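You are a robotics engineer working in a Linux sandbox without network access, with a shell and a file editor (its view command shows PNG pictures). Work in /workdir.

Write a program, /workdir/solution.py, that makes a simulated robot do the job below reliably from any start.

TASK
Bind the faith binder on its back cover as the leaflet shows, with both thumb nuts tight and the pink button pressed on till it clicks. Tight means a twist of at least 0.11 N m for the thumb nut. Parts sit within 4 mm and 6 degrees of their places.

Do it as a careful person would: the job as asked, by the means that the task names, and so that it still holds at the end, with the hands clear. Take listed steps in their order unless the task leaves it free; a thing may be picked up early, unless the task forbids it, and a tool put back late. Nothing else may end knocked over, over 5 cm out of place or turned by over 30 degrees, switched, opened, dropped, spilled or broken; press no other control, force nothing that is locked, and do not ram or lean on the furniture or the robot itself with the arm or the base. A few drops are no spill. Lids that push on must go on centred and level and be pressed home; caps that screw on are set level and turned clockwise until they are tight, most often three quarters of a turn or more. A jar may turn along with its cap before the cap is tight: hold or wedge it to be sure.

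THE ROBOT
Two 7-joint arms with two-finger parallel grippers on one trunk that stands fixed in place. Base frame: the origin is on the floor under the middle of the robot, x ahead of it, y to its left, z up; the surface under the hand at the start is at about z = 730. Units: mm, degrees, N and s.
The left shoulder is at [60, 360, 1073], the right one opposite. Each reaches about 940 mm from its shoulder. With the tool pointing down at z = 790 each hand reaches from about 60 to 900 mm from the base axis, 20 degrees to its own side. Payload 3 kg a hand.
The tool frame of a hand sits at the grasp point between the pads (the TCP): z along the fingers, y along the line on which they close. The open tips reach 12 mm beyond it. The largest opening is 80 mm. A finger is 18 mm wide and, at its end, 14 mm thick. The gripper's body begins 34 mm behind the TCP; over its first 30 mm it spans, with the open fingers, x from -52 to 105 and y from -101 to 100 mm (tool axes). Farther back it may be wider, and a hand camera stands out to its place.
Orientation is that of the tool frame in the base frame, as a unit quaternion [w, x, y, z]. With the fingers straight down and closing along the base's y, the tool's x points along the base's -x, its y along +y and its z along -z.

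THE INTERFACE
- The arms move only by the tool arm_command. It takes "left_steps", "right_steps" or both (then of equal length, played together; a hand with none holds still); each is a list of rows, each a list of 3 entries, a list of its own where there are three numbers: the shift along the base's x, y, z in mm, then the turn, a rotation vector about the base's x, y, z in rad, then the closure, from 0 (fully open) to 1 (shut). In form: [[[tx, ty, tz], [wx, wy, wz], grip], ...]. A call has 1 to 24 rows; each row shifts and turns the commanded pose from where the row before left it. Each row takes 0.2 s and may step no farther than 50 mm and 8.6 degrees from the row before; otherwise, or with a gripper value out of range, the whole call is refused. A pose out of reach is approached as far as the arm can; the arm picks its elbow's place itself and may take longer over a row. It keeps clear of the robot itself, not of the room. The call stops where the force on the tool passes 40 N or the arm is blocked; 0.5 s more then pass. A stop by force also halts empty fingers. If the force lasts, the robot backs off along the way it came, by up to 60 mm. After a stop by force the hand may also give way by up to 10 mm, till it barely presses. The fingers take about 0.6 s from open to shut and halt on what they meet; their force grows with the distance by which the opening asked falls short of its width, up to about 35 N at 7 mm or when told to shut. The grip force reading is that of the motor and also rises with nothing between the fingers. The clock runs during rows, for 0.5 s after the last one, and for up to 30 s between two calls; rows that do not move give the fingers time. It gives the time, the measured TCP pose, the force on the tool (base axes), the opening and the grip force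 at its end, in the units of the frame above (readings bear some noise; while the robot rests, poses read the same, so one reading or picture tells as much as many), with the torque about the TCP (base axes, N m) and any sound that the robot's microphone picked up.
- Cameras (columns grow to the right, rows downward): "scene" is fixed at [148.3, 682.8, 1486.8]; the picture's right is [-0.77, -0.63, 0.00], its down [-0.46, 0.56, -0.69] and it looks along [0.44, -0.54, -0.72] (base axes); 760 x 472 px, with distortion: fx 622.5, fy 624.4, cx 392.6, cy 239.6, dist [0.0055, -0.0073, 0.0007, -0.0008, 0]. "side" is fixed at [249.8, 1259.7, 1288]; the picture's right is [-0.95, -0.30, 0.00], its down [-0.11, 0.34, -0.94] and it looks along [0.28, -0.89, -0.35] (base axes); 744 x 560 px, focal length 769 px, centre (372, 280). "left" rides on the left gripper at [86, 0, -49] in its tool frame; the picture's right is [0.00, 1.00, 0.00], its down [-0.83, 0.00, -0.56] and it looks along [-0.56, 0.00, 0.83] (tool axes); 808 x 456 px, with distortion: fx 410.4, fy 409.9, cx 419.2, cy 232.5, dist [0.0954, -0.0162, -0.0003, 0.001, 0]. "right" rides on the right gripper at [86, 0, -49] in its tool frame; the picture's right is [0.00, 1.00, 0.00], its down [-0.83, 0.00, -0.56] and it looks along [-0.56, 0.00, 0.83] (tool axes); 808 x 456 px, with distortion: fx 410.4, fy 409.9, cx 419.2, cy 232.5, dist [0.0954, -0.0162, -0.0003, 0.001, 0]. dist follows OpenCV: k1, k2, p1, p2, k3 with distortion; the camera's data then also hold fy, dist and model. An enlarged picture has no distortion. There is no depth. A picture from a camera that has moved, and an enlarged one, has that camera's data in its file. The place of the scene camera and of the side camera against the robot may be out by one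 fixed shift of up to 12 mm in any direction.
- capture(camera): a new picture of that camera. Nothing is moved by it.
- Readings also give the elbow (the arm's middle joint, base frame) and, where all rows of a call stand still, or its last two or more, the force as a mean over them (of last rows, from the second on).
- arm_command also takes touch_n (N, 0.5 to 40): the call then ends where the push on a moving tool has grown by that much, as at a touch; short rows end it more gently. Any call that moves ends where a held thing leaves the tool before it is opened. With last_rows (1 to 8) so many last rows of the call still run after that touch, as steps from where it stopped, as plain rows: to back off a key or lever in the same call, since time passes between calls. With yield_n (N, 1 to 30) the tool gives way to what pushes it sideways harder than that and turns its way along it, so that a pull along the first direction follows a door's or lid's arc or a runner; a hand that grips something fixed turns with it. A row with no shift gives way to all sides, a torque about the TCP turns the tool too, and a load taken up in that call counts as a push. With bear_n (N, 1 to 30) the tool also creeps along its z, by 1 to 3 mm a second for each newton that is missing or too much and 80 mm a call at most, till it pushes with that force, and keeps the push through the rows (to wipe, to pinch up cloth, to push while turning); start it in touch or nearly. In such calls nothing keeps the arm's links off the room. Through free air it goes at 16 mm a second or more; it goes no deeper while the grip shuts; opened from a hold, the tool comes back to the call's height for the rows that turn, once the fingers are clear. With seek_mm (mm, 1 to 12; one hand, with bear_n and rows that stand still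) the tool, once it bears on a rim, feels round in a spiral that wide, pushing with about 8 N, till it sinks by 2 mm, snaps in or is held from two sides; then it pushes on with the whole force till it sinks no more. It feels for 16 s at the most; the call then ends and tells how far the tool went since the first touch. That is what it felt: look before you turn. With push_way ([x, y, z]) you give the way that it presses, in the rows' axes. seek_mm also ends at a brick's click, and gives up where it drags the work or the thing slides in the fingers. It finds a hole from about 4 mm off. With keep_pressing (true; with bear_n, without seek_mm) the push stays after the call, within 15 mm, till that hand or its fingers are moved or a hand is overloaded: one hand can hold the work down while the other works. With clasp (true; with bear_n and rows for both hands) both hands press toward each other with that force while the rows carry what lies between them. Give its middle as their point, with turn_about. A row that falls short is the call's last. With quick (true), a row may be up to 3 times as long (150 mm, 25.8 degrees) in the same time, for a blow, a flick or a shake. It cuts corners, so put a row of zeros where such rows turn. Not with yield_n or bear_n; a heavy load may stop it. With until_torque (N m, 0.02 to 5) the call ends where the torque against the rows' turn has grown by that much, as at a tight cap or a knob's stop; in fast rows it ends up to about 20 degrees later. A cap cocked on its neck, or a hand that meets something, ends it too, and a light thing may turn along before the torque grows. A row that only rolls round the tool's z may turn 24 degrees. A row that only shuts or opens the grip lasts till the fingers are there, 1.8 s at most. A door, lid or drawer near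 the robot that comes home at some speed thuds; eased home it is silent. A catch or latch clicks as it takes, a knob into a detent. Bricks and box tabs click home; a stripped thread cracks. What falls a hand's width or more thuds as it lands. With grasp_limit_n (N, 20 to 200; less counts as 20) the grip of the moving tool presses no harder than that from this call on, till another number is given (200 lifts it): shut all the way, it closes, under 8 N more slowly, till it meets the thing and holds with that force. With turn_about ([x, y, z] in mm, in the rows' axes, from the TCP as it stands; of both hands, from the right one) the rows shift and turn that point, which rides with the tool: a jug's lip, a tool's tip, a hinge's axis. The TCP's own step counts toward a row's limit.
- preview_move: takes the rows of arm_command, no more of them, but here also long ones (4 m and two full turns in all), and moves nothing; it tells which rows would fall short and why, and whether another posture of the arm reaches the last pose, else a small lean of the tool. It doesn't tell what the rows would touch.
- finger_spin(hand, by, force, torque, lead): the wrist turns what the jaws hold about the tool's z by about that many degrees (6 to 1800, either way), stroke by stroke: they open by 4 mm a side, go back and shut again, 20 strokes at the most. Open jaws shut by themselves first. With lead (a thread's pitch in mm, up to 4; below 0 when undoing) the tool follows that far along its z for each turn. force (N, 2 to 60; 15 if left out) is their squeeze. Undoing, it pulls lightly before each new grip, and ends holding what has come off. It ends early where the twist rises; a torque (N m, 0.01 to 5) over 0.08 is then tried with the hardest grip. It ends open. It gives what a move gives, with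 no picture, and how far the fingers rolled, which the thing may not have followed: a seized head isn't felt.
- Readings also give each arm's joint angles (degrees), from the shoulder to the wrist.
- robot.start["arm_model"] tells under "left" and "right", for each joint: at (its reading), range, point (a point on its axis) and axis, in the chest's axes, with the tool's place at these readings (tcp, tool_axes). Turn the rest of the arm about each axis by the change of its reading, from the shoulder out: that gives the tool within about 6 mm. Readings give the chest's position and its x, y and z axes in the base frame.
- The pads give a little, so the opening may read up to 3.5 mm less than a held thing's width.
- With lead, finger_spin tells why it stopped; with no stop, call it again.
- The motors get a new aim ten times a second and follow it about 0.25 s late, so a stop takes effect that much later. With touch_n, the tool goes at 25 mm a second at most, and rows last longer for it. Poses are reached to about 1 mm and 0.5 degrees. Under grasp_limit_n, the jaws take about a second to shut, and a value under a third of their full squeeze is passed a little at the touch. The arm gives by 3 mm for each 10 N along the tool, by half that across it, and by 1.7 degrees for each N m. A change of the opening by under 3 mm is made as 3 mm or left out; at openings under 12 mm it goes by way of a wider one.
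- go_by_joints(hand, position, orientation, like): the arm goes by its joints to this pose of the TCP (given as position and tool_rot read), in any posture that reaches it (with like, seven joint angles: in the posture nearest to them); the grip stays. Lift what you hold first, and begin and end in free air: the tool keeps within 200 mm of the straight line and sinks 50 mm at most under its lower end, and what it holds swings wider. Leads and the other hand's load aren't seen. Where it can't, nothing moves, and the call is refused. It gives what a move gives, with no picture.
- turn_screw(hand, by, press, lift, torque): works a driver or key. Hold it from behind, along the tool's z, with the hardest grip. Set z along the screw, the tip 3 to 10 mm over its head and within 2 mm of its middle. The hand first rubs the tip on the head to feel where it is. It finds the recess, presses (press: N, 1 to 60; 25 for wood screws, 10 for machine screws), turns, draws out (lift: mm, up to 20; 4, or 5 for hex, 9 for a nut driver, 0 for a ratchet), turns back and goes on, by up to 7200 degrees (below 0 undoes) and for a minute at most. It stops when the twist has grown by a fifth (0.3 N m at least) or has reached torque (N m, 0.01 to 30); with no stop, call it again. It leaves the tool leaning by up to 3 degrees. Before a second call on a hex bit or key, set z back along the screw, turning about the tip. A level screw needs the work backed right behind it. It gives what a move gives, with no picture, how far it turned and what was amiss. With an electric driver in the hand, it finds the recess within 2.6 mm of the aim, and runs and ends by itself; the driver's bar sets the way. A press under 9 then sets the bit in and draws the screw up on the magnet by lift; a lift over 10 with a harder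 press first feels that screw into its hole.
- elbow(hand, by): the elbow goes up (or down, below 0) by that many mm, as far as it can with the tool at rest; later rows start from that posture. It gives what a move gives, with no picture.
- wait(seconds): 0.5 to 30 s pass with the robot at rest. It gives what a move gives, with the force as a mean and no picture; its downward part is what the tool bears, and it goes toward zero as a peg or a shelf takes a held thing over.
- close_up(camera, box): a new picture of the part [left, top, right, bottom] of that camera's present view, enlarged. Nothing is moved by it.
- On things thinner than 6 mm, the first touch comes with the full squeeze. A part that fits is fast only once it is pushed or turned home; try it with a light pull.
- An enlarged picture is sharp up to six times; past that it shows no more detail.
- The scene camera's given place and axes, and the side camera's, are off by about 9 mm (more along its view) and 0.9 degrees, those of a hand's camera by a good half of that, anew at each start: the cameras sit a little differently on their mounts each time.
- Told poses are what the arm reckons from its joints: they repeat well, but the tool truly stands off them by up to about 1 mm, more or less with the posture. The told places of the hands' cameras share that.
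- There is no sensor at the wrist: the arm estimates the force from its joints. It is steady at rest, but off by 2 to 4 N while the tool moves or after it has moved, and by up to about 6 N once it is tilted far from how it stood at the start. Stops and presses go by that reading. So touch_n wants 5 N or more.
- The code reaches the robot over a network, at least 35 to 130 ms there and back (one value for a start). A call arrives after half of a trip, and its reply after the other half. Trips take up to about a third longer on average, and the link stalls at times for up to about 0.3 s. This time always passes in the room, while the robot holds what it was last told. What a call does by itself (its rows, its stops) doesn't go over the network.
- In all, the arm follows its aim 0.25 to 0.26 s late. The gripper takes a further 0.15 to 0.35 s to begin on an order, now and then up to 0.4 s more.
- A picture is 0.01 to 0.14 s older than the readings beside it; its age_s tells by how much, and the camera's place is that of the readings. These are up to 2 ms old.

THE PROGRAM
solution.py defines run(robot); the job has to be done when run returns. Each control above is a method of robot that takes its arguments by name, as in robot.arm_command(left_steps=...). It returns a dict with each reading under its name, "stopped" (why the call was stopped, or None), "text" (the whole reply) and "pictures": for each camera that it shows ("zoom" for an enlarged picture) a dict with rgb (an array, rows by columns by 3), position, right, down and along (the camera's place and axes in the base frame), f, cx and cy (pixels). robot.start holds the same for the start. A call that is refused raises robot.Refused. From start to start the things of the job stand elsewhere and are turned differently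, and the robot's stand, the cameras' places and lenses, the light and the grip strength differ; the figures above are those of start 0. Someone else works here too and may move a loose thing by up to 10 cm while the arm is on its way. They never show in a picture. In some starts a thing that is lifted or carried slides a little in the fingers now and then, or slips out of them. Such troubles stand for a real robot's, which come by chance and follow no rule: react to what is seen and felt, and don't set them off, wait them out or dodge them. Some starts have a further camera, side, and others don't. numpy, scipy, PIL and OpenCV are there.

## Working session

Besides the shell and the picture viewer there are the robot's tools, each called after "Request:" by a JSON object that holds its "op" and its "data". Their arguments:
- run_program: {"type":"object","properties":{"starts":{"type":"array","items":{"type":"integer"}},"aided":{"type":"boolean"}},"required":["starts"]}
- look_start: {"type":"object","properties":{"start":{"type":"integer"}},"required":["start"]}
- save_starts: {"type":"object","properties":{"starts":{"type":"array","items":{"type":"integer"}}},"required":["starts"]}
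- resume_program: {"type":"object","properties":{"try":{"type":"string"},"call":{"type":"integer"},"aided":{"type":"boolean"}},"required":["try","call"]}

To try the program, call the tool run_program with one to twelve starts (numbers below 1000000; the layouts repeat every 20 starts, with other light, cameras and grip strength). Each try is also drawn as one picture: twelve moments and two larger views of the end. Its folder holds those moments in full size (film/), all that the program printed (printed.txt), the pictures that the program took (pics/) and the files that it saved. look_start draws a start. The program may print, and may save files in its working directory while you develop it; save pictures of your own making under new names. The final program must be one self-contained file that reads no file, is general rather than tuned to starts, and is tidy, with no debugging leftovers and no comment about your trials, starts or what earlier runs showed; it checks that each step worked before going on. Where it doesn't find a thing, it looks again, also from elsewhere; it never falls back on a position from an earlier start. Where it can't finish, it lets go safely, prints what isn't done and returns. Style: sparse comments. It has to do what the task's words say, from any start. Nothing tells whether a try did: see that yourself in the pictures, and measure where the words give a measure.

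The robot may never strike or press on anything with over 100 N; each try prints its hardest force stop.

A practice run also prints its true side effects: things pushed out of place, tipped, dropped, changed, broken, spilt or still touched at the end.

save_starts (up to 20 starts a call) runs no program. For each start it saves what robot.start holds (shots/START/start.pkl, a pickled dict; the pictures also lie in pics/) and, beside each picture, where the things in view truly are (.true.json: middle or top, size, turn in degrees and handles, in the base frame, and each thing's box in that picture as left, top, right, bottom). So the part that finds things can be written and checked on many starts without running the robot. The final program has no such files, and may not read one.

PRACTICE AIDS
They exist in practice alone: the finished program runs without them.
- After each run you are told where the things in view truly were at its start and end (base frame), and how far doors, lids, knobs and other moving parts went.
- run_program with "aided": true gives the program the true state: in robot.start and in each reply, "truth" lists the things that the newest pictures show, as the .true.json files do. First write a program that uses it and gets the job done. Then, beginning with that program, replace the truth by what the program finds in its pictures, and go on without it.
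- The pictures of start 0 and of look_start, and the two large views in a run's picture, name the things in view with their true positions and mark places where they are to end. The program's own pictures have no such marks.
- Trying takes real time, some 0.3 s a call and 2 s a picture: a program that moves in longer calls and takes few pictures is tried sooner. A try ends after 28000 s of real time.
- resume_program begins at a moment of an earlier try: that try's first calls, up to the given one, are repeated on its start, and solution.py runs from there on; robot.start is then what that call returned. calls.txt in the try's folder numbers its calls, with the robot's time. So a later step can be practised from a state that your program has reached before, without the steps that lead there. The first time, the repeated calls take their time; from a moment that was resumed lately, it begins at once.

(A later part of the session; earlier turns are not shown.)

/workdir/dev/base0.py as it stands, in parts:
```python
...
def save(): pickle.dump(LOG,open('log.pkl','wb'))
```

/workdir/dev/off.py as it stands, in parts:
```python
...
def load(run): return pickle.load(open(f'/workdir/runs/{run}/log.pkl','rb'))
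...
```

Request:
{"op": "run_program", "data": {"starts": [404,427,450,473,496,519]}}

```text
start 404: the program ran to its end; ended at 1153 s after 566 calls; force stops 0; side effects: none; picture: runs/039_start404/film.png
truly, at the start (base frame, mm): green album page middle [834.0, -259.0, 744.0], turned 150.0 degrees; wooden spacer middle [451.0, -28.0, 735.0], turned 108.0 degrees; wooden spacer middle [531.0, 25.0, 737.0], turned -79.0 degrees; yellow album page middle [777.0, 250.0, 744.0], turned -90.0 degrees; wooden spacer middle [579.0, -206.0, 743.0], turned 82.0 degrees; wooden spacer middle [648.0, -111.0, 743.0], turned -153.0 degrees; rainbow album page middle [841.0, 465.0, 744.0], turned -26.0 degrees; wooden spacer middle [435.0, 72.0, 735.0], turned 175.0 degrees; wooden spacer middle [393.0, -181.0, 735.0], turned -174.0 degrees; striped album page middle [777.0, -86.0, 744.0], turned -90.0 degrees; wooden spacer middle [640.0, -181.0, 743.0], turned -54.0 degrees; wooden spacer middle [562.0, 97.0, 743.0], turned -162.0 degrees; front cover middle [560.0, 365.0, 745.0], turned -49.0 degrees; thumb nut middle [589.0, -56.0, 744.0], turned -160.0 degrees; thumb nut middle [578.0, 139.0, 744.0], turned 8.0 degrees; pink cover button middle [496.0, -172.0, 735.0], turned 56.0 degrees
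truly, at the end (base frame, mm): green album page middle [685.0, 82.0, 748.0], turned -90.0 degrees; wooden spacer middle [726.0, 128.0, 763.0], turned 154.0 degrees; wooden spacer middle [646.0, 129.0, 750.0], turned -58.0 degrees; yellow album page middle [686.0, 82.0, 761.0], turned -90.0 degrees; wooden spacer middle [726.0, 129.0, 789.0], turned -32.0 degrees; wooden spacer middle [726.0, 128.0, 776.0], turned -147.0 degrees; rainbow album page middle [686.0, 82.0, 774.0], turned -90.0 degrees; wooden spacer middle [646.0, 128.0, 763.0], turned -140.0 degrees; wooden spacer middle [646.0, 129.0, 789.0], turned 156.0 degrees; striped album page middle [686.0, 83.0, 787.0], turned -90.0 degrees; wooden spacer middle [646.0, 129.0, 776.0], turned -62.0 degrees; wooden spacer middle [725.0, 128.0, 750.0], turned -126.0 degrees; front cover middle [687.0, 81.0, 801.0], turned -89.0 degrees; thumb nut middle [725.0, 128.0, 805.0], turned -85.0 degrees; thumb nut middle [645.0, 129.0, 805.0], turned -127.0 degrees; pink cover button middle [647.0, 68.0, 803.0], turned 43.0 degrees
setback: the spacer is no longer there
The binder is bound.

start 427: the program ran to its end; ended at 949 s after 458 calls; force stops 0; side effects: none; picture: runs/039_start427/film.png
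truly, at the start (base frame, mm): green album page middle [778.0, -352.0, 744.0], turned 96.0 degrees; wooden spacer middle [452.0, 98.0, 735.0], turned -60.0 degrees; wooden spacer middle [529.0, -291.0, 743.0], turned -164.0 degrees; yellow album page middle [727.0, 200.0, 744.0], turned -90.0 degrees; wooden spacer middle [449.0, -116.0, 735.0], turned 175.0 degrees; wooden spacer middle [522.0, 49.0, 743.0], turned 128.0 degrees; rainbow album page middle [823.0, 370.0, 744.0], turned -105.0 degrees; wooden spacer middle [498.0, -190.0, 743.0], turned 116.0 degrees; wooden spacer middle [482.0, -288.0, 735.0], turned -114.0 degrees; striped album page middle [727.0, -136.0, 744.0], turned -90.0 degrees; wooden spacer middle [498.0, -147.0, 743.0], turned -101.0 degrees; wooden spacer middle [506.0, -41.0, 743.0], turned 107.0 degrees; front cover middle [552.0, 363.0, 745.0], turned 104.0 degrees; thumb nut middle [573.0, 194.0, 744.0], turned -15.0 degrees; thumb nut middle [510.0, 214.0, 744.0], turned -166.0 degrees; pink cover button middle [403.0, -138.0, 735.0], turned 85.0 degrees
truly, at the end (base frame, mm): green album page middle [636.0, 32.0, 748.0], turned -90.0 degrees; wooden spacer middle [674.0, 78.0, 763.0], turned -30.0 degrees; wooden spacer middle [675.0, 79.0, 789.0], turned -178.0 degrees; yellow album page middle [636.0, 32.0, 761.0], turned -89.0 degrees; wooden spacer middle [594.0, 78.0, 763.0], turned -138.0 degrees; wooden spacer middle [674.0, 78.0, 750.0], turned 116.0 degrees; rainbow album page middle [636.0, 33.0, 774.0], turned -89.0 degrees; wooden spacer middle [595.0, 78.0, 776.0], turned 102.0 degrees; wooden spacer middle [595.0, 79.0, 789.0], turned -121.0 degrees; striped album page middle [637.0, 32.0, 787.0], turned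 -89.0 degrees; wooden spacer middle [675.0, 79.0, 776.0], turned -117.0 degrees; wooden spacer middle [594.0, 78.0, 750.0], turned 151.0 degrees; front cover middle [636.0, 30.0, 801.0], turned -90.0 degrees; thumb nut middle [675.0, 78.0, 805.0], turned 45.0 degrees; thumb nut middle [595.0, 78.0, 805.0], turned -158.0 degrees; pink cover button middle [596.0, 18.0, 803.0], turned 71.0 degrees
setback: the spacer is no longer there
The binder is bound.

start 450: the program ran to its end; ended at 1073 s after 513 calls; force stops 1, the hardest at 40 N; side effects: none; picture: runs/039_start450/film.png
truly, at the start (base frame, mm): green album page middle [720.0, -296.0, 744.0], turned 75.0 degrees; wooden spacer middle [554.0, -209.0, 743.0], turned -108.0 degrees; wooden spacer middle [561.0, 224.0, 743.0], turned -70.0 degrees; yellow album page middle [727.0, 250.0, 744.0], turned -90.0 degrees; wooden spacer middle [601.0, -224.0, 743.0], turned -13.0 degrees; wooden spacer middle [511.0, -222.0, 743.0], turned 41.0 degrees; rainbow album page middle [739.0, 442.0, 744.0], turned 51.0 degrees; wooden spacer middle [541.0, -116.0, 743.0], turned -26.0 degrees; wooden spacer middle [410.0, -80.0, 735.0], turned 84.0 degrees; striped album page middle [727.0, -86.0, 744.0], turned -90.0 degrees; wooden spacer middle [422.0, -194.0, 735.0], turned -139.0 degrees; wooden spacer middle [445.0, -100.0, 735.0], turned -74.0 degrees; front cover middle [463.0, 389.0, 743.0], turned -67.0 degrees; thumb nut middle [531.0, 39.0, 744.0], turned 97.0 degrees; thumb nut middle [510.0, 91.0, 744.0], turned -76.0 degrees; pink cover button middle [465.0, 76.0, 735.0], turned -84.0 degrees
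truly, at the end (base frame, mm): green album page middle [635.0, 81.0, 748.0], turned -90.0 degrees; wooden spacer middle [675.0, 128.0, 776.0], turned -121.0 degrees; wooden spacer middle [675.0, 127.0, 750.0], turned -123.0 degrees; yellow album page middle [636.0, 81.0, 761.0], turned -90.0 degrees; wooden spacer middle [595.0, 128.0, 776.0], turned -26.0 degrees; wooden spacer middle [675.0, 129.0, 789.0], turned 26.0 degrees; rainbow album page middle [636.0, 82.0, 774.0], turned -89.0 degrees; wooden spacer middle [594.0, 128.0, 750.0], turned -58.0 degrees; wooden spacer middle [595.0, 127.0, 763.0], turned 41.0 degrees; striped album page middle [637.0, 82.0, 787.0], turned -89.0 degrees; wooden spacer middle [596.0, 127.0, 789.0], turned -178.0 degrees; wooden spacer middle [675.0, 128.0, 763.0], turned -119.0 degrees; front cover middle [638.0, 80.0, 801.0], turned -88.0 degrees; thumb nut middle [595.0, 128.0, 805.0], turned -97.0 degrees; thumb nut middle [675.0, 128.0, 805.0], turned -125.0 degrees; pink cover button middle [598.0, 67.0, 803.0], turned -69.0 degrees
The binder is bound.

start 473: the program ran to its end; ended at 1047 s after 479 calls; force stops 0; side effects: none; picture: runs/039_start473/film.png
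truly, at the start (base frame, mm): green album page middle [728.0, -360.0, 744.0], turned -139.0 degrees; wooden spacer middle [507.0, -275.0, 743.0], turned 135.0 degrees; wooden spacer middle [519.0, -18.0, 743.0], turned -89.0 degrees; yellow album page middle [710.0, 152.0, 744.0], turned -180.0 degrees; wooden spacer middle [530.0, -313.0, 743.0], turned 14.0 degrees; wooden spacer middle [394.0, -271.0, 735.0], turned 158.0 degrees; rainbow album page middle [727.0, 300.0, 744.0], turned -90.0 degrees; wooden spacer middle [542.0, -194.0, 743.0], turned -125.0 degrees; wooden spacer middle [487.0, -422.0, 738.0], turned 101.0 degrees; striped album page middle [727.0, -186.0, 744.0], turned -90.0 degrees; wooden spacer middle [459.0, 20.0, 735.0], turned -100.0 degrees; wooden spacer middle [523.0, -394.0, 743.0], turned 21.0 degrees; front cover middle [503.0, 292.0, 745.0], turned 53.0 degrees; thumb nut middle [486.0, -62.0, 738.0], turned 81.0 degrees; thumb nut middle [555.0, -150.0, 744.0], turned -151.0 degrees; pink cover button middle [409.0, -88.0, 735.0], turned 40.0 degrees
truly, at the end (base frame, mm): green album page middle [636.0, -18.0, 748.0], turned -90.0 degrees; wooden spacer middle [596.0, 27.0, 763.0], turned 120.0 degrees; wooden spacer middle [675.0, 28.0, 750.0], turned -122.0 degrees; yellow album page middle [635.0, -17.0, 761.0], turned -90.0 degrees; wooden spacer middle [676.0, 28.0, 776.0], turned 3.0 degrees; wooden spacer middle [596.0, 28.0, 776.0], turned 143.0 degrees; rainbow album page middle [637.0, -18.0, 774.0], turned -89.0 degrees; wooden spacer middle [676.0, 28.0, 763.0], turned -140.0 degrees; wooden spacer middle [597.0, 28.0, 789.0], turned 62.0 degrees; striped album page middle [637.0, -18.0, 787.0], turned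 -89.0 degrees; wooden spacer middle [595.0, 28.0, 750.0], turned -143.0 degrees; wooden spacer middle [676.0, 28.0, 789.0], turned 19.0 degrees; front cover middle [638.0, -20.0, 801.0], turned -89.0 degrees; thumb nut middle [596.0, 28.0, 805.0], turned 79.0 degrees; thumb nut middle [676.0, 28.0, 805.0], turned 160.0 degrees; pink cover button middle [598.0, -33.0, 803.0], turned 56.0 degrees
The binder is bound.

start 496: the program ran to its end; ended at 977 s after 470 calls; force stops 0; side effects: none; picture: runs/039_start496/film.png
truly, at the start (base frame, mm): green album page middle [754.0, -320.0, 744.0], turned 155.0 degrees; wooden spacer middle [528.0, -83.0, 743.0], turned -54.0 degrees; wooden spacer middle [556.0, -323.0, 743.0], turned -55.0 degrees; yellow album page middle [727.0, 200.0, 744.0], turned -90.0 degrees; wooden spacer middle [591.0, -117.0, 743.0], turned -150.0 degrees; wooden spacer middle [415.0, 17.0, 735.0], turned 25.0 degrees; rainbow album page middle [688.0, 371.0, 744.0], turned 35.0 degrees; wooden spacer middle [502.0, -160.0, 743.0], turned -42.0 degrees; wooden spacer middle [602.0, -381.0, 735.0], turned -39.0 degrees; striped album page middle [727.0, -136.0, 744.0], turned -90.0 degrees; wooden spacer middle [516.0, -354.0, 743.0], turned -180.0 degrees; wooden spacer middle [402.0, 68.0, 735.0], turned -143.0 degrees; front cover middle [472.0, 349.0, 743.0], turned -83.0 degrees; thumb nut middle [523.0, 29.0, 744.0], turned -6.0 degrees; thumb nut middle [577.0, 124.0, 744.0], turned 89.0 degrees; pink cover button middle [444.0, -293.0, 735.0], turned 101.0 degrees
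truly, at the end (base frame, mm): green album page middle [636.0, 33.0, 748.0], turned -90.0 degrees; wooden spacer middle [674.0, 79.0, 750.0], turned -84.0 degrees; wooden spacer middle [595.0, 79.0, 776.0], turned -58.0 degrees; yellow album page middle [636.0, 33.0, 761.0], turned -90.0 degrees; wooden spacer middle [595.0, 79.0, 750.0], turned -179.0 degrees; wooden spacer middle [675.0, 79.0, 763.0], turned 59.0 degrees; rainbow album page middle [636.0, 33.0, 774.0], turned -90.0 degrees; wooden spacer middle [674.0, 79.0, 776.0], turned -60.0 degrees; wooden spacer middle [596.0, 79.0, 789.0], turned 60.0 degrees; striped album page middle [636.0, 34.0, 787.0], turned -90.0 degrees; wooden spacer middle [676.0, 79.0, 789.0], turned -180.0 degrees; wooden spacer middle [595.0, 79.0, 763.0], turned -98.0 degrees; front cover middle [637.0, 31.0, 801.0], turned -89.0 degrees; thumb nut middle [675.0, 79.0, 805.0], turned -68.0 degrees; thumb nut middle [595.0, 79.0, 805.0], turned -17.0 degrees; pink cover button middle [597.0, 19.0, 803.0], turned 101.0 degrees
The binder is bound.

start 519: the program ran to its end; ended at 1244 s after 644 calls; force stops 0; side effects: none; picture: runs/039_start519/film.png
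truly, at the start (base frame, mm): green album page middle [820.0, -377.0, 744.0], turned 2.0 degrees; wooden spacer middle [606.0, -414.0, 743.0], turned -102.0 degrees; wooden spacer middle [632.0, -239.0, 743.0], turned -161.0 degrees; yellow album page middle [777.0, 150.0, 744.0], turned -90.0 degrees; wooden spacer middle [530.0, -145.0, 737.0], turned -92.0 degrees; wooden spacer middle [594.0, -163.0, 743.0], turned -67.0 degrees; rainbow album page middle [750.0, 355.0, 744.0], turned -78.0 degrees; wooden spacer middle [508.0, 65.0, 735.0], turned -51.0 degrees; wooden spacer middle [408.0, -205.0, 735.0], turned 66.0 degrees; striped album page middle [777.0, -186.0, 744.0], turned -90.0 degrees; wooden spacer middle [644.0, -157.0, 743.0], turned 85.0 degrees; wooden spacer middle [494.0, -66.0, 735.0], turned 71.0 degrees; front cover middle [473.0, 307.0, 741.0], turned -13.0 degrees; thumb nut middle [555.0, 143.0, 744.0], turned 0.0 degrees; thumb nut middle [559.0, 89.0, 744.0], turned -155.0 degrees; pink cover button middle [538.0, -94.0, 740.0], turned 32.0 degrees
truly, at the end (base frame, mm): green album page middle [685.0, -17.0, 748.0], turned -90.0 degrees; wooden spacer middle [646.0, 29.0, 789.0], turned -119.0 degrees; wooden spacer middle [645.0, 29.0, 776.0], turned -179.0 degrees; yellow album page middle [687.0, -17.0, 761.0], turned -89.0 degrees; wooden spacer middle [725.0, 29.0, 776.0], turned 117.0 degrees; wooden spacer middle [646.0, 29.0, 750.0], turned -1.0 degrees; rainbow album page middle [685.0, -17.0, 774.0], turned -90.0 degrees; wooden spacer middle [725.0, 28.0, 763.0], turned -21.0 degrees; wooden spacer middle [725.0, 29.0, 789.0], turned 60.0 degrees; striped album page middle [686.0, -17.0, 787.0], turned -90.0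 degrees; wooden spacer middle [725.0, 28.0, 750.0], turned 58.0 degrees; wooden spacer middle [645.0, 28.0, 763.0], turned 118.0 degrees; front cover middle [687.0, -19.0, 801.0], turned -90.0 degrees; thumb nut middle [646.0, 29.0, 805.0], turned -137.0 degrees; thumb nut middle [726.0, 28.0, 805.0], turned -113.0 degrees; pink cover button middle [647.0, -31.0, 803.0], turned 18.0 degrees
setback: the spacer slipped out of the fingers
setback: the spacer slipped out of the fingers
setback: the thumb nut slipped out of the fingers
The binder is bound.
```

```bash
cd /workdir; ls runs/039_start450; grep -n -i "stop\|force" runs/039_start450/calls.txt | head; cat runs/039_start450/printed.txt; python3 - <<'E'
import json,glob
f=sorted(glob.glob('/workdir/shots/10/**/*scene*.true.json',recursive=True))
print(f)
d=json.load(open(f[0]))
for t in (d if isinstance(d,list) else d.get('things',d)):
    print({k:v for k,v in t.items() if k!='box'})
E
```

```text
calls.txt
film
film.png
pics
printed.txt
solution.py
The binder is bound.
['/workdir/shots/10/pics/000_scene.true.json']
{'name': 'green album page', 'centre': [720.0, -296.0, 744.0], 'size': [114.0, 148.0, 13.0], 'yaw': 75.0, 'tilt': 0, 'foot_top_z': [738.0, 751.0]}
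{'name': 'wooden spacer', 'centre': [554.0, -209.0, 743.0], 'size': [16.0, 14.0, 10.0], 'yaw': -108.0, 'tilt': 0, 'foot_top_z': [738.0, 748.0]}
{'name': 'wooden spacer', 'centre': [561.0, 224.0, 743.0], 'size': [16.0, 14.0, 10.0], 'yaw': -70.0, 'tilt': 0, 'foot_top_z': [738.0, 748.0]}
{'name': 'yellow album page', 'centre': [727.0, 250.0, 744.0], 'size': [114.0, 148.0, 13.0], 'yaw': -90.0, 'tilt': 0, 'foot_top_z': [738.0, 751.0]}
{'name': 'wooden spacer', 'centre': [601.0, -224.0, 743.0], 'size': [16.0, 14.0, 10.0], 'yaw': -13.0, 'tilt': 0, 'foot_top_z': [738.0, 748.0]}
{'name': 'wooden spacer', 'centre': [511.0, -222.0, 743.0], 'size': [16.0, 14.0, 10.0], 'yaw': 41.0, 'tilt': 0, 'foot_top_z': [738.0, 748.0]}
{'name': 'rainbow album page', 'centre': [739.0, 442.0, 744.0], 'size': [114.0, 148.0, 13.0], 'yaw': 51.0, 'tilt': 0, 'foot_top_z': [738.0, 751.0]}
{'name': 'wooden spacer', 'centre': [541.0, -116.0, 743.0], 'size': [16.0, 14.0, 10.0], 'yaw': -26.0, 'tilt': 0, 'foot_top_z': [738.0, 748.0]}
{'name': 'wooden spacer', 'centre': [410.0, -80.0, 735.0], 'size': [16.0, 14.0, 10.0], 'yaw': 84.0, 'tilt': 0, 'foot_top_z': [730.0, 740.0]}
{'name': 'striped album page', 'centre': [727.0, -86.0, 744.0], 'size': [114.0, 148.0, 13.0], 'yaw': -90.0, 'tilt': 0, 'foot_top_z': [738.0, 751.0]}
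{'name': 'wooden spacer', 'centre': [422.0, -194.0, 735.0], 'size': [16.0, 14.0, 10.0], 'yaw': -139.0, 'tilt': 0, 'foot_top_z': [730.0, 740.0]}
{'name': 'wooden spacer', 'centre': [445.0, -100.0, 735.0], 'size': [16.0, 14.0, 10.0], 'yaw': -74.0, 'tilt': 0, 'foot_top_z': [730.0, 740.0]}
{'name': 'front cover', 'centre': [463.0, 389.0, 743.0], 'size': [120.0, 156.0, 14.0], 'yaw': -67.0, 'tilt': 4, 'foot_top_z': [730.0, 756.0]}
{'name': 'thumb nut', 'centre': [531.0, 39.0, 744.0], 'size': [22.0, 22.0, 12.0], 'yaw': 97.0, 'tilt': 0, 'foot_top_z': [738.0, 750.0]}
{'name': 'thumb nut', 'centre': [510.0, 91.0, 744.0], 'size': [22.0, 22.0, 12.0], 'yaw': -76.0, 'tilt': 0, 'foot_top_z': [738.0, 750.0]}
{'name': 'pink cover button', 'centre': [465.0, 76.0, 735.0], 'size': [24.0, 24.0, 10.0], 'yaw': -84.0, 'tilt': 0, 'foot_top_z': [730.0, 740.0]}
```

View /workdir/runs/039_start450/film.png

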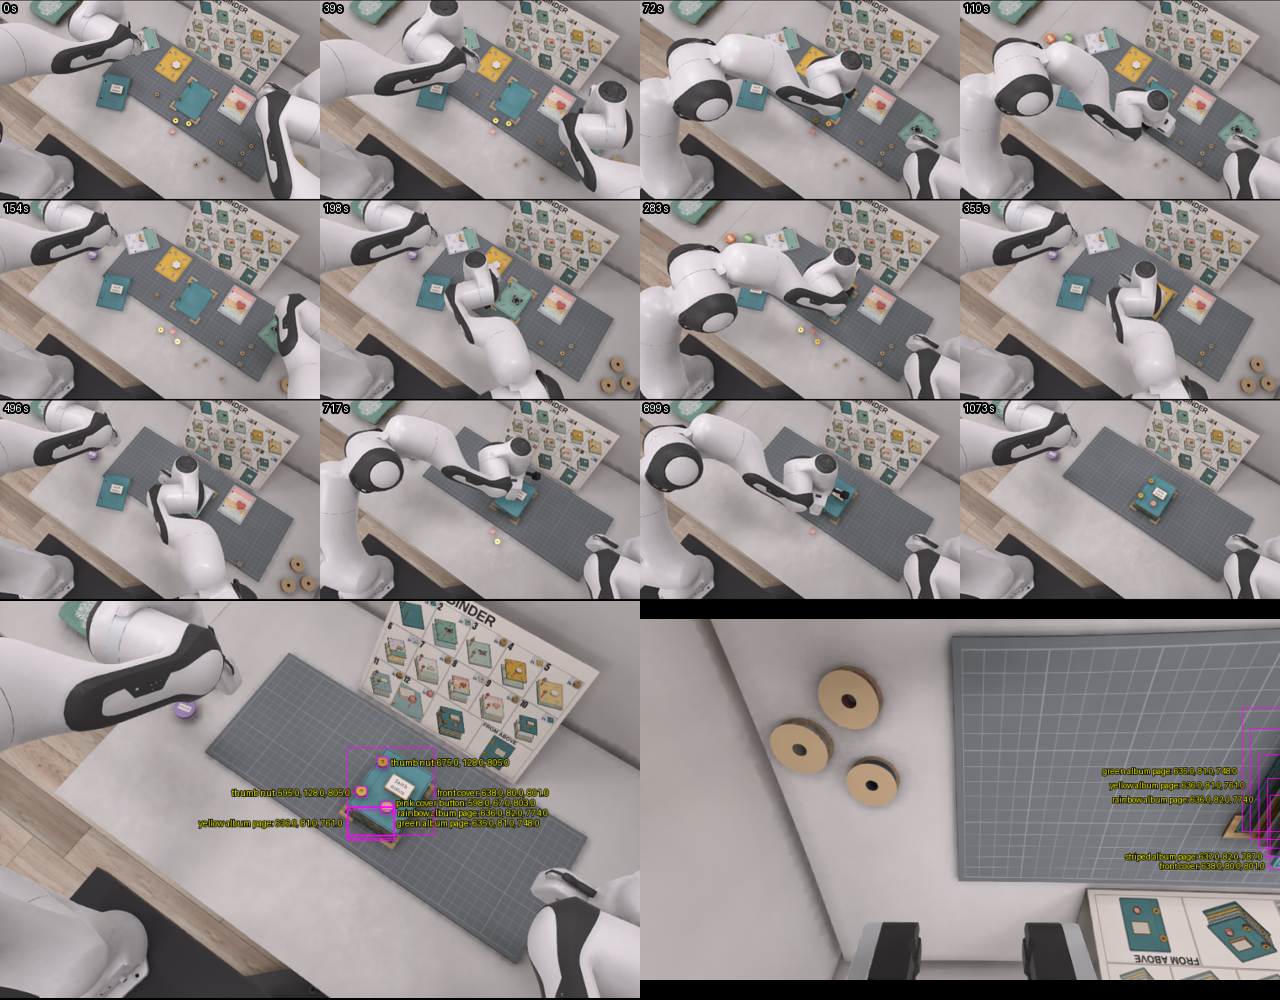

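```bash
cd /workdir && tail -45 runs/039_start450/calls.txt | tr '\n' ';'; echo; echo; tail -45 runs/039_start473/calls.txt | tr '\n' ';'
```

```text
469 992.4 s arm_command;470 992.5 s close_up;471 993.9 s arm_command;472 995.1 s arm_command;473 996.7 s arm_command;474 1012.7 s finger_spin;475 1016.3 s arm_command;476 1016.4 s close_up;477 1018.8 s arm_command;478 1018.9 s close_up;479 1020.4 s arm_command;480 1021.8 s arm_command;481 1021.9 s close_up;482 1023.2 s arm_command;483 1024.6 s arm_command;484 1026.5 s arm_command;485 1026.6 s close_up;486 1027.6 s arm_command;487 1029.2 s arm_command;488 1032.5 s arm_command;489 1032.5 s close_up;490 1033.8 s arm_command;491 1033.9 s close_up;492 1034.9 s arm_command;493 1035.0 s close_up;494 1036.3 s arm_command;495 1037.5 s arm_command;496 1038.5 s arm_command;497 1040.0 s arm_command;498 1050.9 s arm_command;499 1051.0 s close_up;500 1052.3 s arm_command;501 1053.9 s arm_command;502 1054.0 s close_up;503 1055.2 s arm_command;504 1057.3 s arm_command;505 1060.3 s arm_command;506 1062.9 s arm_command;507 1064.5 s arm_command;508 1064.6 s close_up;509 1066.2 s arm_command;510 1067.6 s arm_command;511 1068.8 s arm_command;512 1072.0 s arm_command;513 1073.0 s arm_command;

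435 988.9 s arm_command;436 989.0 s close_up;437 990.6 s elbow;438 993.0 s arm_command;439 993.1 s close_up;440 994.6 s arm_command;441 996.0 s arm_command;442 996.1 s close_up;443 997.5 s arm_command;444 998.9 s arm_command;445 1000.7 s arm_command;446 1000.8 s close_up;447 1002.1 s arm_command;448 1003.7 s arm_command;449 1007.3 s arm_command;450 1007.5 s close_up;451 1008.7 s arm_command;452 1008.8 s close_up;453 1009.9 s arm_command;454 1010.0 s close_up;455 1011.2 s arm_command;456 1012.5 s arm_command;457 1013.5 s arm_command;458 1015.1 s arm_command;459 1015.2 s close_up;460 1016.3 s arm_command;461 1017.9 s arm_command;462 1018.0 s close_up;463 1019.3 s arm_command;464 1021.4 s arm_command;465 1024.4 s arm_command;466 1027.1 s arm_command;467 1028.5 s arm_command;468 1028.7 s close_up;469 1029.5 s arm_command;470 1031.7 s arm_command;471 1034.7 s arm_command;472 1037.3 s arm_command;473 1038.8 s arm_command;474 1038.9 s close_up;475 1040.1 s arm_command;476 1041.6 s arm_command;477 1042.8 s arm_command;478 1046.0 s arm_command;479 1047.0 s arm_command;
```

Request:
{"op": "run_program", "data": {"starts": [542,565,588,611,634,657]}}

```text
start 542: the program ran to its end; ended at 982 s after 466 calls; force stops 0; side effects: none; picture: runs/040_start542/film.png
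truly, at the start (base frame, mm): green album page middle [791.0, -288.0, 744.0], turned 35.0 degrees; wooden spacer middle [547.0, -14.0, 743.0], turned -107.0 degrees; wooden spacer middle [519.0, -113.0, 743.0], turned -104.0 degrees; yellow album page middle [727.0, 250.0, 744.0], turned -90.0 degrees; wooden spacer middle [396.0, 56.0, 735.0], turned 25.0 degrees; wooden spacer middle [459.0, 178.0, 735.0], turned -58.0 degrees; rainbow album page middle [741.0, 435.0, 744.0], turned -30.0 degrees; wooden spacer middle [396.0, -91.0, 735.0], turned -104.0 degrees; wooden spacer middle [511.0, -169.0, 743.0], turned -172.0 degrees; striped album page middle [727.0, -86.0, 744.0], turned -90.0 degrees; wooden spacer middle [564.0, -285.0, 743.0], turned -164.0 degrees; wooden spacer middle [524.0, 79.0, 743.0], turned 45.0 degrees; front cover middle [552.0, 412.0, 745.0], turned 16.0 degrees; thumb nut middle [467.0, 74.0, 736.0], turned -142.0 degrees; thumb nut middle [484.0, 249.0, 740.0], turned 89.0 degrees; pink cover button middle [512.0, 25.0, 743.0], turned -177.0 degrees
truly, at the end (base frame, mm): green album page middle [636.0, 83.0, 748.0], turned -90.0 degrees; wooden spacer middle [675.0, 128.0, 750.0], turned -124.0 degrees; wooden spacer middle [675.0, 129.0, 776.0], turned -121.0 degrees; yellow album page middle [636.0, 83.0, 761.0], turned -89.0 degrees; wooden spacer middle [596.0, 129.0, 763.0], turned 62.0 degrees; wooden spacer middle [675.0, 128.0, 763.0], turned -27.0 degrees; rainbow album page middle [636.0, 82.0, 774.0], turned -90.0 degrees; wooden spacer middle [676.0, 129.0, 789.0], turned -148.0 degrees; wooden spacer middle [595.0, 128.0, 776.0], turned 160.0 degrees; striped album page middle [637.0, 83.0, 787.0], turned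 -89.0 degrees; wooden spacer middle [596.0, 129.0, 789.0], turned -180.0 degrees; wooden spacer middle [595.0, 128.0, 750.0], turned 31.0 degrees; front cover middle [637.0, 81.0, 801.0], turned -89.0 degrees; thumb nut middle [675.0, 129.0, 805.0], turned -124.0 degrees; thumb nut middle [595.0, 129.0, 805.0], turned 48.0 degrees; pink cover button middle [597.0, 69.0, 803.0], turned 153.0 degrees
The binder is bound.

start 565: the program ran to its end; ended at 1006 s after 491 calls; force stops 0; side effects: none; picture: runs/040_start565/film.png
truly, at the start (base frame, mm): green album page middle [820.0, -264.0, 744.0], turned -149.0 degrees; wooden spacer middle [477.0, 116.0, 735.0], turned -50.0 degrees; wooden spacer middle [554.0, -178.0, 743.0], turned -96.0 degrees; yellow album page middle [727.0, 250.0, 744.0], turned -90.0 degrees; wooden spacer middle [412.0, -75.0, 735.0], turned 22.0 degrees; wooden spacer middle [368.0, -43.0, 735.0], turned -74.0 degrees; rainbow album page middle [756.0, 415.0, 744.0], turned 158.0 degrees; wooden spacer middle [425.0, 92.0, 735.0], turned 178.0 degrees; wooden spacer middle [526.0, -38.0, 743.0], turned -111.0 degrees; striped album page middle [712.0, -67.0, 744.0], turned 86.0 degrees; wooden spacer middle [418.0, -193.0, 735.0], turned -45.0 degrees; wooden spacer middle [609.0, -318.0, 743.0], turned -59.0 degrees; front cover middle [504.0, 410.0, 745.0], turned -154.0 degrees; thumb nut middle [605.0, 174.0, 744.0], turned 26.0 degrees; thumb nut middle [433.0, 144.0, 736.0], turned 122.0 degrees; pink cover button middle [446.0, -9.0, 735.0], turned 74.0 degrees
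truly, at the end (base frame, mm): green album page middle [636.0, 81.0, 748.0], turned -89.0 degrees; wooden spacer middle [596.0, 128.0, 750.0], turned -62.0 degrees; wooden spacer middle [596.0, 128.0, 776.0], turned -120.0 degrees; yellow album page middle [637.0, 81.0, 761.0], turned -89.0 degrees; wooden spacer middle [675.0, 128.0, 776.0], turned -18.0 degrees; wooden spacer middle [596.0, 127.0, 763.0], turned -89.0 degrees; rainbow album page middle [637.0, 82.0, 774.0], turned -89.0 degrees; wooden spacer middle [676.0, 128.0, 763.0], turned -153.0 degrees; wooden spacer middle [675.0, 128.0, 750.0], turned -137.0 degrees; striped album page middle [637.0, 82.0, 787.0], turned -89.0 degrees; wooden spacer middle [676.0, 128.0, 789.0], turned -60.0 degrees; wooden spacer middle [596.0, 127.0, 789.0], turned -59.0 degrees; front cover middle [637.0, 80.0, 801.0], turned -89.0 degrees; thumb nut middle [595.0, 128.0, 805.0], turned -125.0 degrees; thumb nut middle [675.0, 128.0, 805.0], turned 121.0 degrees; pink cover button middle [597.0, 67.0, 803.0], turned 90.0 degrees
The binder is bound.

start 588: the program ran to its end; ended at 1598 s after 908 calls; force stops 0; side effects: none; picture: runs/040_start588/film.png
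truly, at the start (base frame, mm): green album page middle [790.0, -395.0, 744.0], turned -14.0 degrees; wooden spacer middle [437.0, 25.0, 735.0], turned 177.0 degrees; wooden spacer middle [596.0, -401.0, 743.0], turned -128.0 degrees; yellow album page middle [727.0, 100.0, 744.0], turned -90.0 degrees; wooden spacer middle [455.0, -408.0, 735.0], turned -30.0 degrees; wooden spacer middle [480.0, -331.0, 735.0], turned 107.0 degrees; rainbow album page middle [749.0, 267.0, 744.0], turned 151.0 degrees; wooden spacer middle [545.0, -252.0, 743.0], turned 143.0 degrees; wooden spacer middle [483.0, -60.0, 737.0], turned -89.0 degrees; striped album page middle [727.0, -236.0, 744.0], turned -90.0 degrees; wooden spacer middle [562.0, -186.0, 743.0], turned 99.0 degrees; wooden spacer middle [523.0, -142.0, 743.0], turned -123.0 degrees; front cover middle [558.0, 309.0, 745.0], turned -83.0 degrees; thumb nut middle [484.0, -129.0, 736.0], turned -10.0 degrees; thumb nut middle [600.0, -167.0, 744.0], turned 159.0 degrees; pink cover button middle [540.0, -438.0, 743.0], turned -113.0 degrees
truly, at the end (base frame, mm): green album page middle [635.0, -68.0, 748.0], turned -90.0 degrees; wooden spacer middle [674.0, -22.0, 763.0], turned -120.0 degrees; wooden spacer middle [675.0, -21.0, 789.0], turned -120.0 degrees; yellow album page middle [635.0, -67.0, 761.0], turned -91.0 degrees; wooden spacer middle [596.0, -21.0, 789.0], turned -120.0 degrees; wooden spacer middle [596.0, -21.0, 776.0], turned 120.0 degrees; rainbow album page middle [634.0, -68.0, 774.0], turned -90.0 degrees; wooden spacer middle [675.0, -21.0, 776.0], turned 120.0 degrees; wooden spacer middle [594.0, -21.0, 763.0], turned -1.0 degrees; striped album page middle [636.0, -67.0,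 787.0], turned -89.0 degrees; wooden spacer middle [594.0, -22.0, 750.0], turned 25.0 degrees; wooden spacer middle [674.0, -22.0, 750.0], turned 179.0 degrees; front cover middle [634.0, -69.0, 801.0], turned -91.0 degrees; thumb nut middle [675.0, -21.0, 805.0], turned -10.0 degrees; thumb nut middle [595.0, -21.0, 805.0], turned 99.0 degrees; pink cover button middle [594.0, -80.0, 803.0], turned -85.0 degrees
setback: the spacer is no longer there
setback: the rainbow page was not found
setback: the spacer slipped out of the fingers
setback: the front cover slipped out of the fingers
setback: the front cover slipped out of the fingers
setback: the front cover does not lie flat on the posts
setback: the button did not go on
setback: the button has shifted in the fingers
setback: the button has shifted in the fingers
The binder is bound.

start 611: the program ran to its end; ended at 975 s after 469 calls; force stops 0; side effects: none; picture: runs/040_start611/film.png
truly, at the start (base frame, mm): green album page middle [769.0, -404.0, 744.0], turned 92.0 degrees; wooden spacer middle [547.0, -137.0, 743.0], turned 4.0 degrees; wooden spacer middle [531.0, -14.0, 735.0], turned 51.0 degrees; yellow album page middle [777.0, 150.0, 744.0], turned -90.0 degrees; wooden spacer middle [511.0, -344.0, 735.0], turned 123.0 degrees; wooden spacer middle [511.0, -130.0, 735.0], turned -82.0 degrees; rainbow album page middle [851.0, 321.0, 744.0], turned 155.0 degrees; wooden spacer middle [621.0, -249.0, 743.0], turned 77.0 degrees; wooden spacer middle [575.0, -434.0, 735.0], turned 116.0 degrees; striped album page middle [777.0, -186.0, 744.0], turned -90.0 degrees; wooden spacer middle [408.0, -154.0, 735.0], turned -113.0 degrees; wooden spacer middle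 [564.0, -181.0, 743.0], turned -102.0 degrees; front cover middle [559.0, 244.0, 745.0], turned -168.0 degrees; thumb nut middle [485.0, -3.0, 736.0], turned -62.0 degrees; thumb nut middle [557.0, -65.0, 744.0], turned -111.0 degrees; pink cover button middle [441.0, -313.0, 735.0], turned -154.0 degrees
truly, at the end (base frame, mm): green album page middle [685.0, -19.0, 748.0], turned -90.0 degrees; wooden spacer middle [645.0, 28.0, 750.0], turned -25.0 degrees; wooden spacer middle [725.0, 28.0, 750.0], turned 54.0 degrees; yellow album page middle [686.0, -18.0, 761.0], turned -90.0 degrees; wooden spacer middle [725.0, 28.0, 789.0], turned 121.0 degrees; wooden spacer middle [724.0, 28.0, 763.0], turned -36.0 degrees; rainbow album page middle [686.0, -18.0, 774.0], turned -89.0 degrees; wooden spacer middle [646.0, 28.0, 776.0], turned 61.0 degrees; wooden spacer middle [646.0, 27.0, 789.0], turned -154.0 degrees; striped album page middle [686.0, -18.0, 787.0], turned -89.0 degrees; wooden spacer middle [645.0, 27.0, 763.0], turned -61.0 degrees; wooden spacer middle [725.0, 28.0, 776.0], turned -119.0 degrees; front cover middle [687.0, -20.0, 801.0], turned -89.0 degrees; thumb nut middle [645.0, 28.0, 805.0], turned -24.0 degrees; thumb nut middle [725.0, 28.0, 805.0], turned -77.0 degrees; pink cover button middle [647.0, -33.0, 803.0], turned -155.0 degrees
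The binder is bound.

start 634: the program ran to its end; ended at 1174 s after 593 calls; force stops 0; side effects: none; picture: runs/040_start634/film.png
truly, at the start (base frame, mm): green album page middle [857.0, -343.0, 744.0], turned -98.0 degrees; wooden spacer middle [530.0, 97.0, 735.0], turned -84.0 degrees; wooden spacer middle [506.0, -89.0, 735.0], turned 72.0 degrees; yellow album page middle [777.0, 150.0, 744.0], turned -90.0 degrees; wooden spacer middle [557.0, -169.0, 743.0], turned 47.0 degrees; wooden spacer middle [581.0, -11.0, 743.0], turned -165.0 degrees; rainbow album page middle [750.0, 337.0, 744.0], turned -169.0 degrees; wooden spacer middle [595.0, -215.0, 743.0], turned 140.0 degrees; wooden spacer middle [615.0, -120.0, 743.0], turned -31.0 degrees; striped album page middle [777.0, -186.0, 744.0], turned -90.0 degrees; wooden spacer middle [647.0, -201.0, 743.0], turned -111.0 degrees; wooden spacer middle [560.0, -316.0, 743.0], turned 33.0 degrees; front cover middle [516.0, 265.0, 743.0], turned 48.0 degrees; thumb nut middle [464.0, -81.0, 736.0], turned 23.0 degrees; thumb nut middle [503.0, -34.0, 736.0], turned 159.0 degrees; pink cover button middle [477.0, -193.0, 735.0], turned 178.0 degrees
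truly, at the end (base frame, mm): green album page middle [686.0, -18.0, 748.0], turned -90.0 degrees; wooden spacer middle [725.0, 29.0, 763.0], turned -83.0 degrees; wooden spacer middle [645.0, 28.0, 763.0], turned 122.0 degrees; yellow album page middle [685.0, -17.0, 761.0], turned -90.0 degrees; wooden spacer middle [726.0, 29.0, 776.0], turned 93.0 degrees; wooden spacer middle [645.0, 28.0, 750.0], turned -179.0 degrees; rainbow album page middle [686.0, -17.0, 774.0], turned -90.0 degrees; wooden spacer middle [726.0, 29.0, 789.0], turned 122.0 degrees; wooden spacer middle [725.0, 29.0, 750.0], turned -90.0 degrees; striped album page middle [687.0, -17.0, 787.0], turned -89.0 degrees; wooden spacer middle [646.0, 29.0, 776.0], turned -120.0 degrees; wooden spacer middle [646.0, 29.0, 789.0], turned 34.0 degrees; front cover middle [687.0, -19.0, 801.0], turned -89.0 degrees; thumb nut middle [646.0, 29.0, 805.0], turned 68.0 degrees; thumb nut middle [726.0, 28.0, 805.0], turned 173.0 degrees; pink cover button middle [647.0, -31.0, 803.0], turned -176.0 degrees
setback: the green page slipped out of the fingers
setback: the green page slipped out of the fingers
setback: there is no way to take the yellow page
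setback: the rainbow page slipped out of the fingers
The binder is bound.

start 657: the program ran to its end; ended at 1112 s after 555 calls; force stops 0; side effects: none; picture: runs/040_start657/film.png
truly, at the start (base frame, mm): green album page middle [798.0, -294.0, 744.0], turned 147.0 degrees; wooden spacer middle [489.0, -60.0, 737.0], turned -89.0 degrees; wooden spacer middle [481.0, 191.0, 735.0], turned 170.0 degrees; yellow album page middle [727.0, 250.0, 744.0], turned -90.0 degrees; wooden spacer middle [540.0, -31.0, 743.0], turned 107.0 degrees; wooden spacer middle [487.0, -121.0, 738.0], turned 58.0 degrees; rainbow album page middle [816.0, 419.0, 744.0], turned -124.0 degrees; wooden spacer middle [432.0, 73.0, 735.0], turned -48.0 degrees; wooden spacer middle [481.0, 39.0, 735.0], turned 112.0 degrees; striped album page middle [727.0, -86.0, 744.0], turned -90.0 degrees; wooden spacer middle [521.0, 34.0, 743.0], turned -64.0 degrees; wooden spacer middle [362.0, 46.0, 735.0], turned 151.0 degrees; front cover middle [500.0, 431.0, 745.0], turned 166.0 degrees; thumb nut middle [505.0, 140.0, 744.0], turned -125.0 degrees; thumb nut middle [482.0, 283.0, 736.0], turned -32.0 degrees; pink cover button middle [481.0, -317.0, 735.0], turned -19.0 degrees
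truly, at the end (base frame, mm): green album page middle [636.0, 83.0, 748.0], turned -90.0 degrees; wooden spacer middle [596.0, 129.0, 789.0], turned 151.0 degrees; wooden spacer middle [596.0, 129.0, 763.0], turned 179.0 degrees; yellow album page middle [636.0, 83.0, 761.0], turned -91.0 degrees; wooden spacer middle [596.0, 129.0, 750.0], turned 74.0 degrees; wooden spacer middle [676.0, 129.0, 789.0], turned -61.0 degrees; rainbow album page middle [636.0, 84.0, 774.0], turned -90.0 degrees; wooden spacer middle [675.0, 129.0, 776.0], turned 1.0 degrees; wooden spacer middle [675.0, 128.0, 763.0], turned 121.0 degrees; striped album page middle [636.0, 83.0, 787.0], turned -90.0 degrees; wooden spacer middle [675.0, 129.0, 750.0], turned -73.0 degrees; wooden spacer middle [595.0, 129.0, 776.0], turned -166.0 degrees; front cover middle [636.0, 82.0, 801.0], turned -90.0 degrees; thumb nut middle [595.0, 129.0, 805.0], turned -144.0 degrees; thumb nut middle [675.0, 129.0, 805.0], turned -22.0 degrees; pink cover button middle [596.0, 69.0, 803.0], turned -19.0 degrees
setback: the thumb nut is no longer there
The binder is bound.
```

View /workdir/runs/040_start588/film.png

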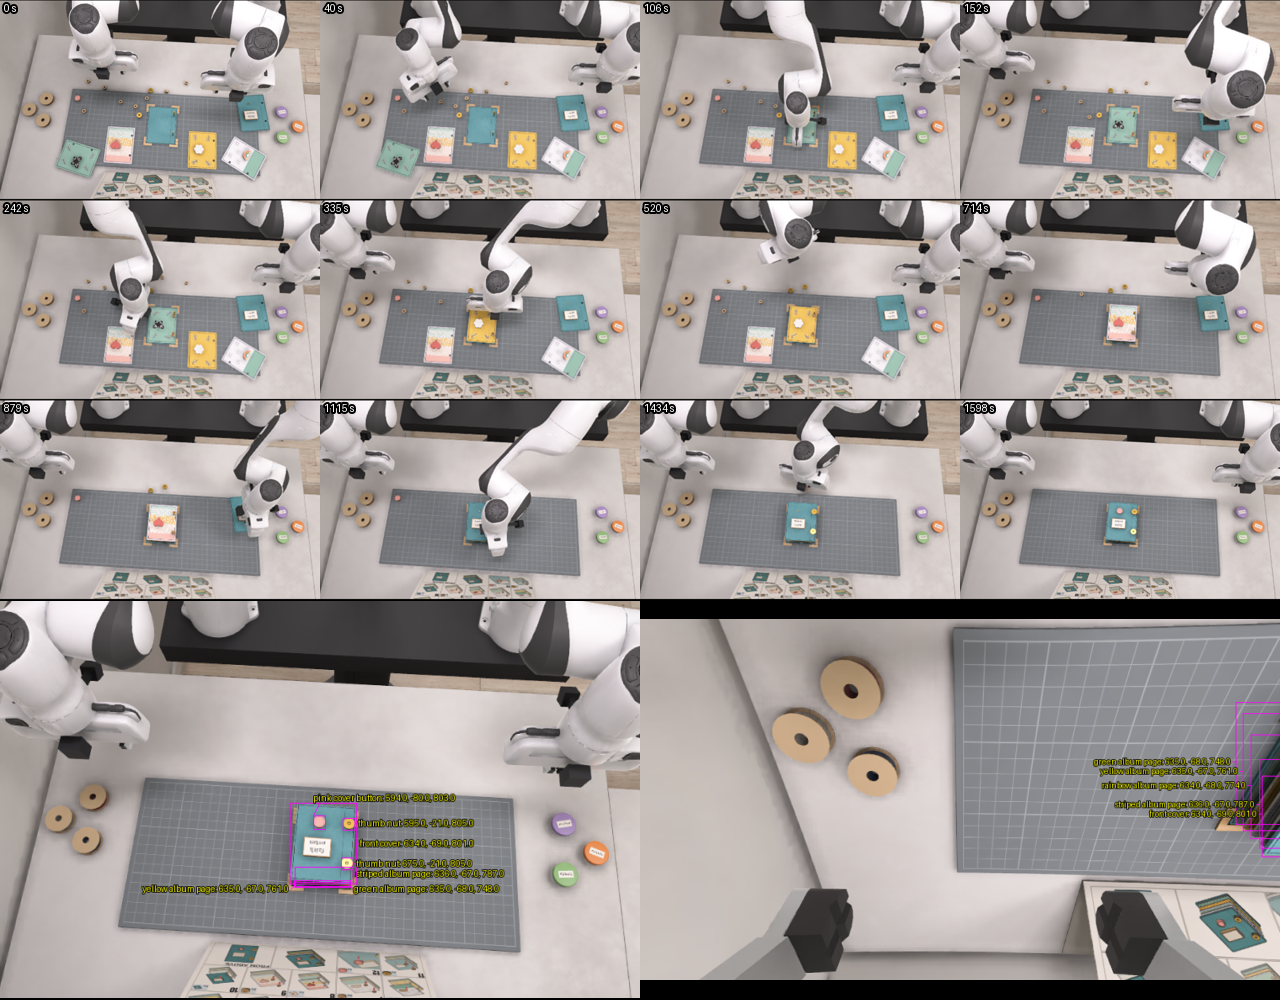

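```bash
cd /workdir; ls runs/040_start588/film; python3 - <<'E'
import glob
from PIL import Image, ImageDraw
runs=sorted(glob.glob('runs/039_*'))+sorted(glob.glob('runs/040_*'))
ims=[]
for r in runs:
    f=sorted(glob.glob(r+'/pics/*.png')+glob.glob(r+'/pics/*.jpg'))
    im=Image.open(f[-1]).convert('RGB').resize((404,228)); ImageDraw.Draw(im).text((4,4),r[5:],fill=(255,255,0)); ims.append(im)
W=Image.new('RGB',(404*3,228*4))
for i,im in enumerate(ims): W.paste(im,(404*(i%3),228*(i//3)))
W.save('/tmp/ends.png')
E
```

```text
00_0s.png
01_40s.png
02_106s.png
03_152s.png
04_242s.png
05_335s.png
06_520s.png
07_714s.png
08_879s.png
09_1115s.png
10_1434s.png
11_1598s.png
```

View /tmp/ends.png

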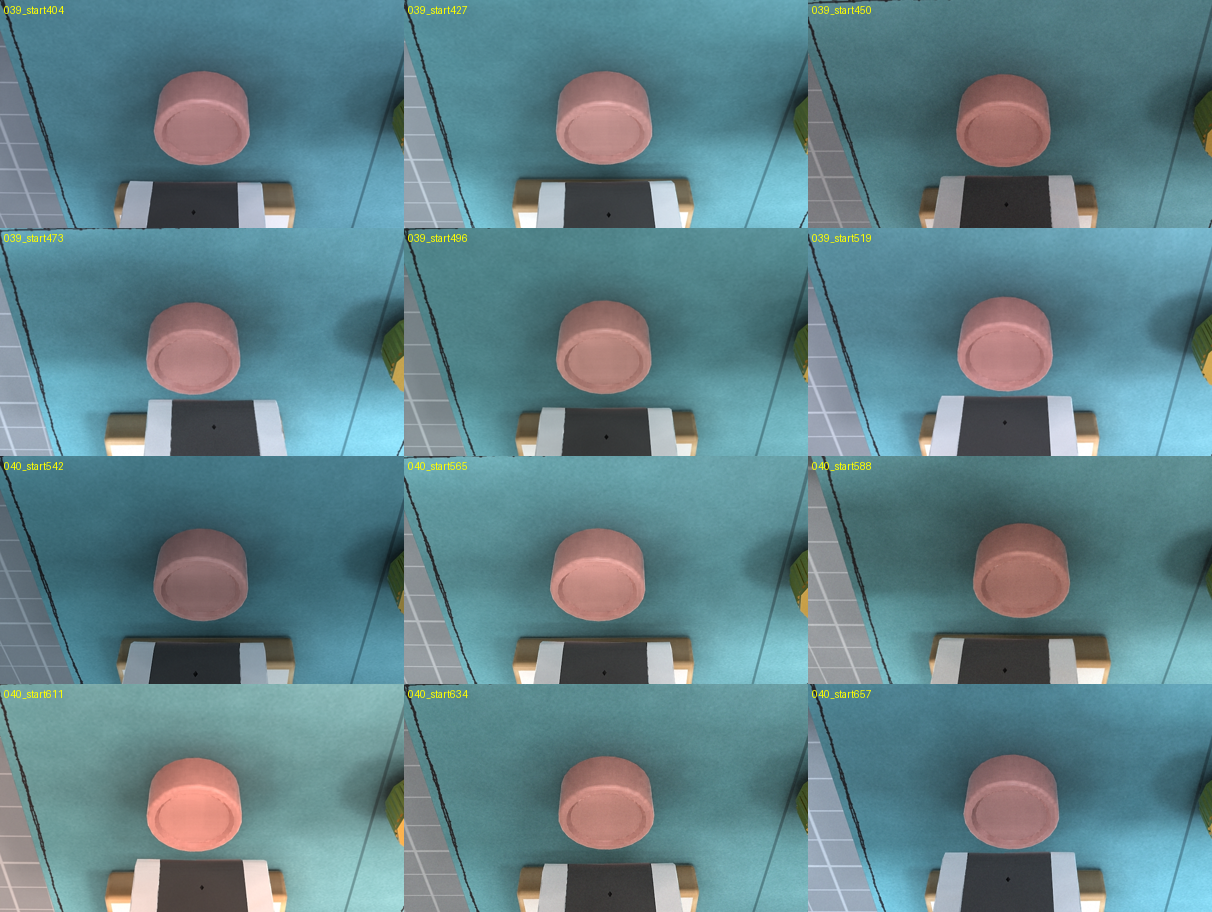

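```bash
cd /workdir && cmp solution.py dev/bak/final2.py && cat > solution.py <<'E'
def run(robot):
    print({k: v for k, v in robot.start.items() if 'stop' in k or 'hardest' in k or k in ('clock', 'heard')})
    print(robot.start['text'][:900])
E
ls runs/039_start450/pics | tail -3; ls runs/039_start450/pics | wc -l
```

```text
554_zoom.png
560_zoom.json
560_zoom.png
294
```

```bash
cd /workdir && cat solution.py | head -5; ls runs | tail -2
```

```text
def run(robot):
    print({k: v for k, v in robot.start.items() if 'stop' in k or 'hardest' in k or k in ('clock', 'heard')})
    print(robot.start['text'][:900])
040_start634
040_start657
```

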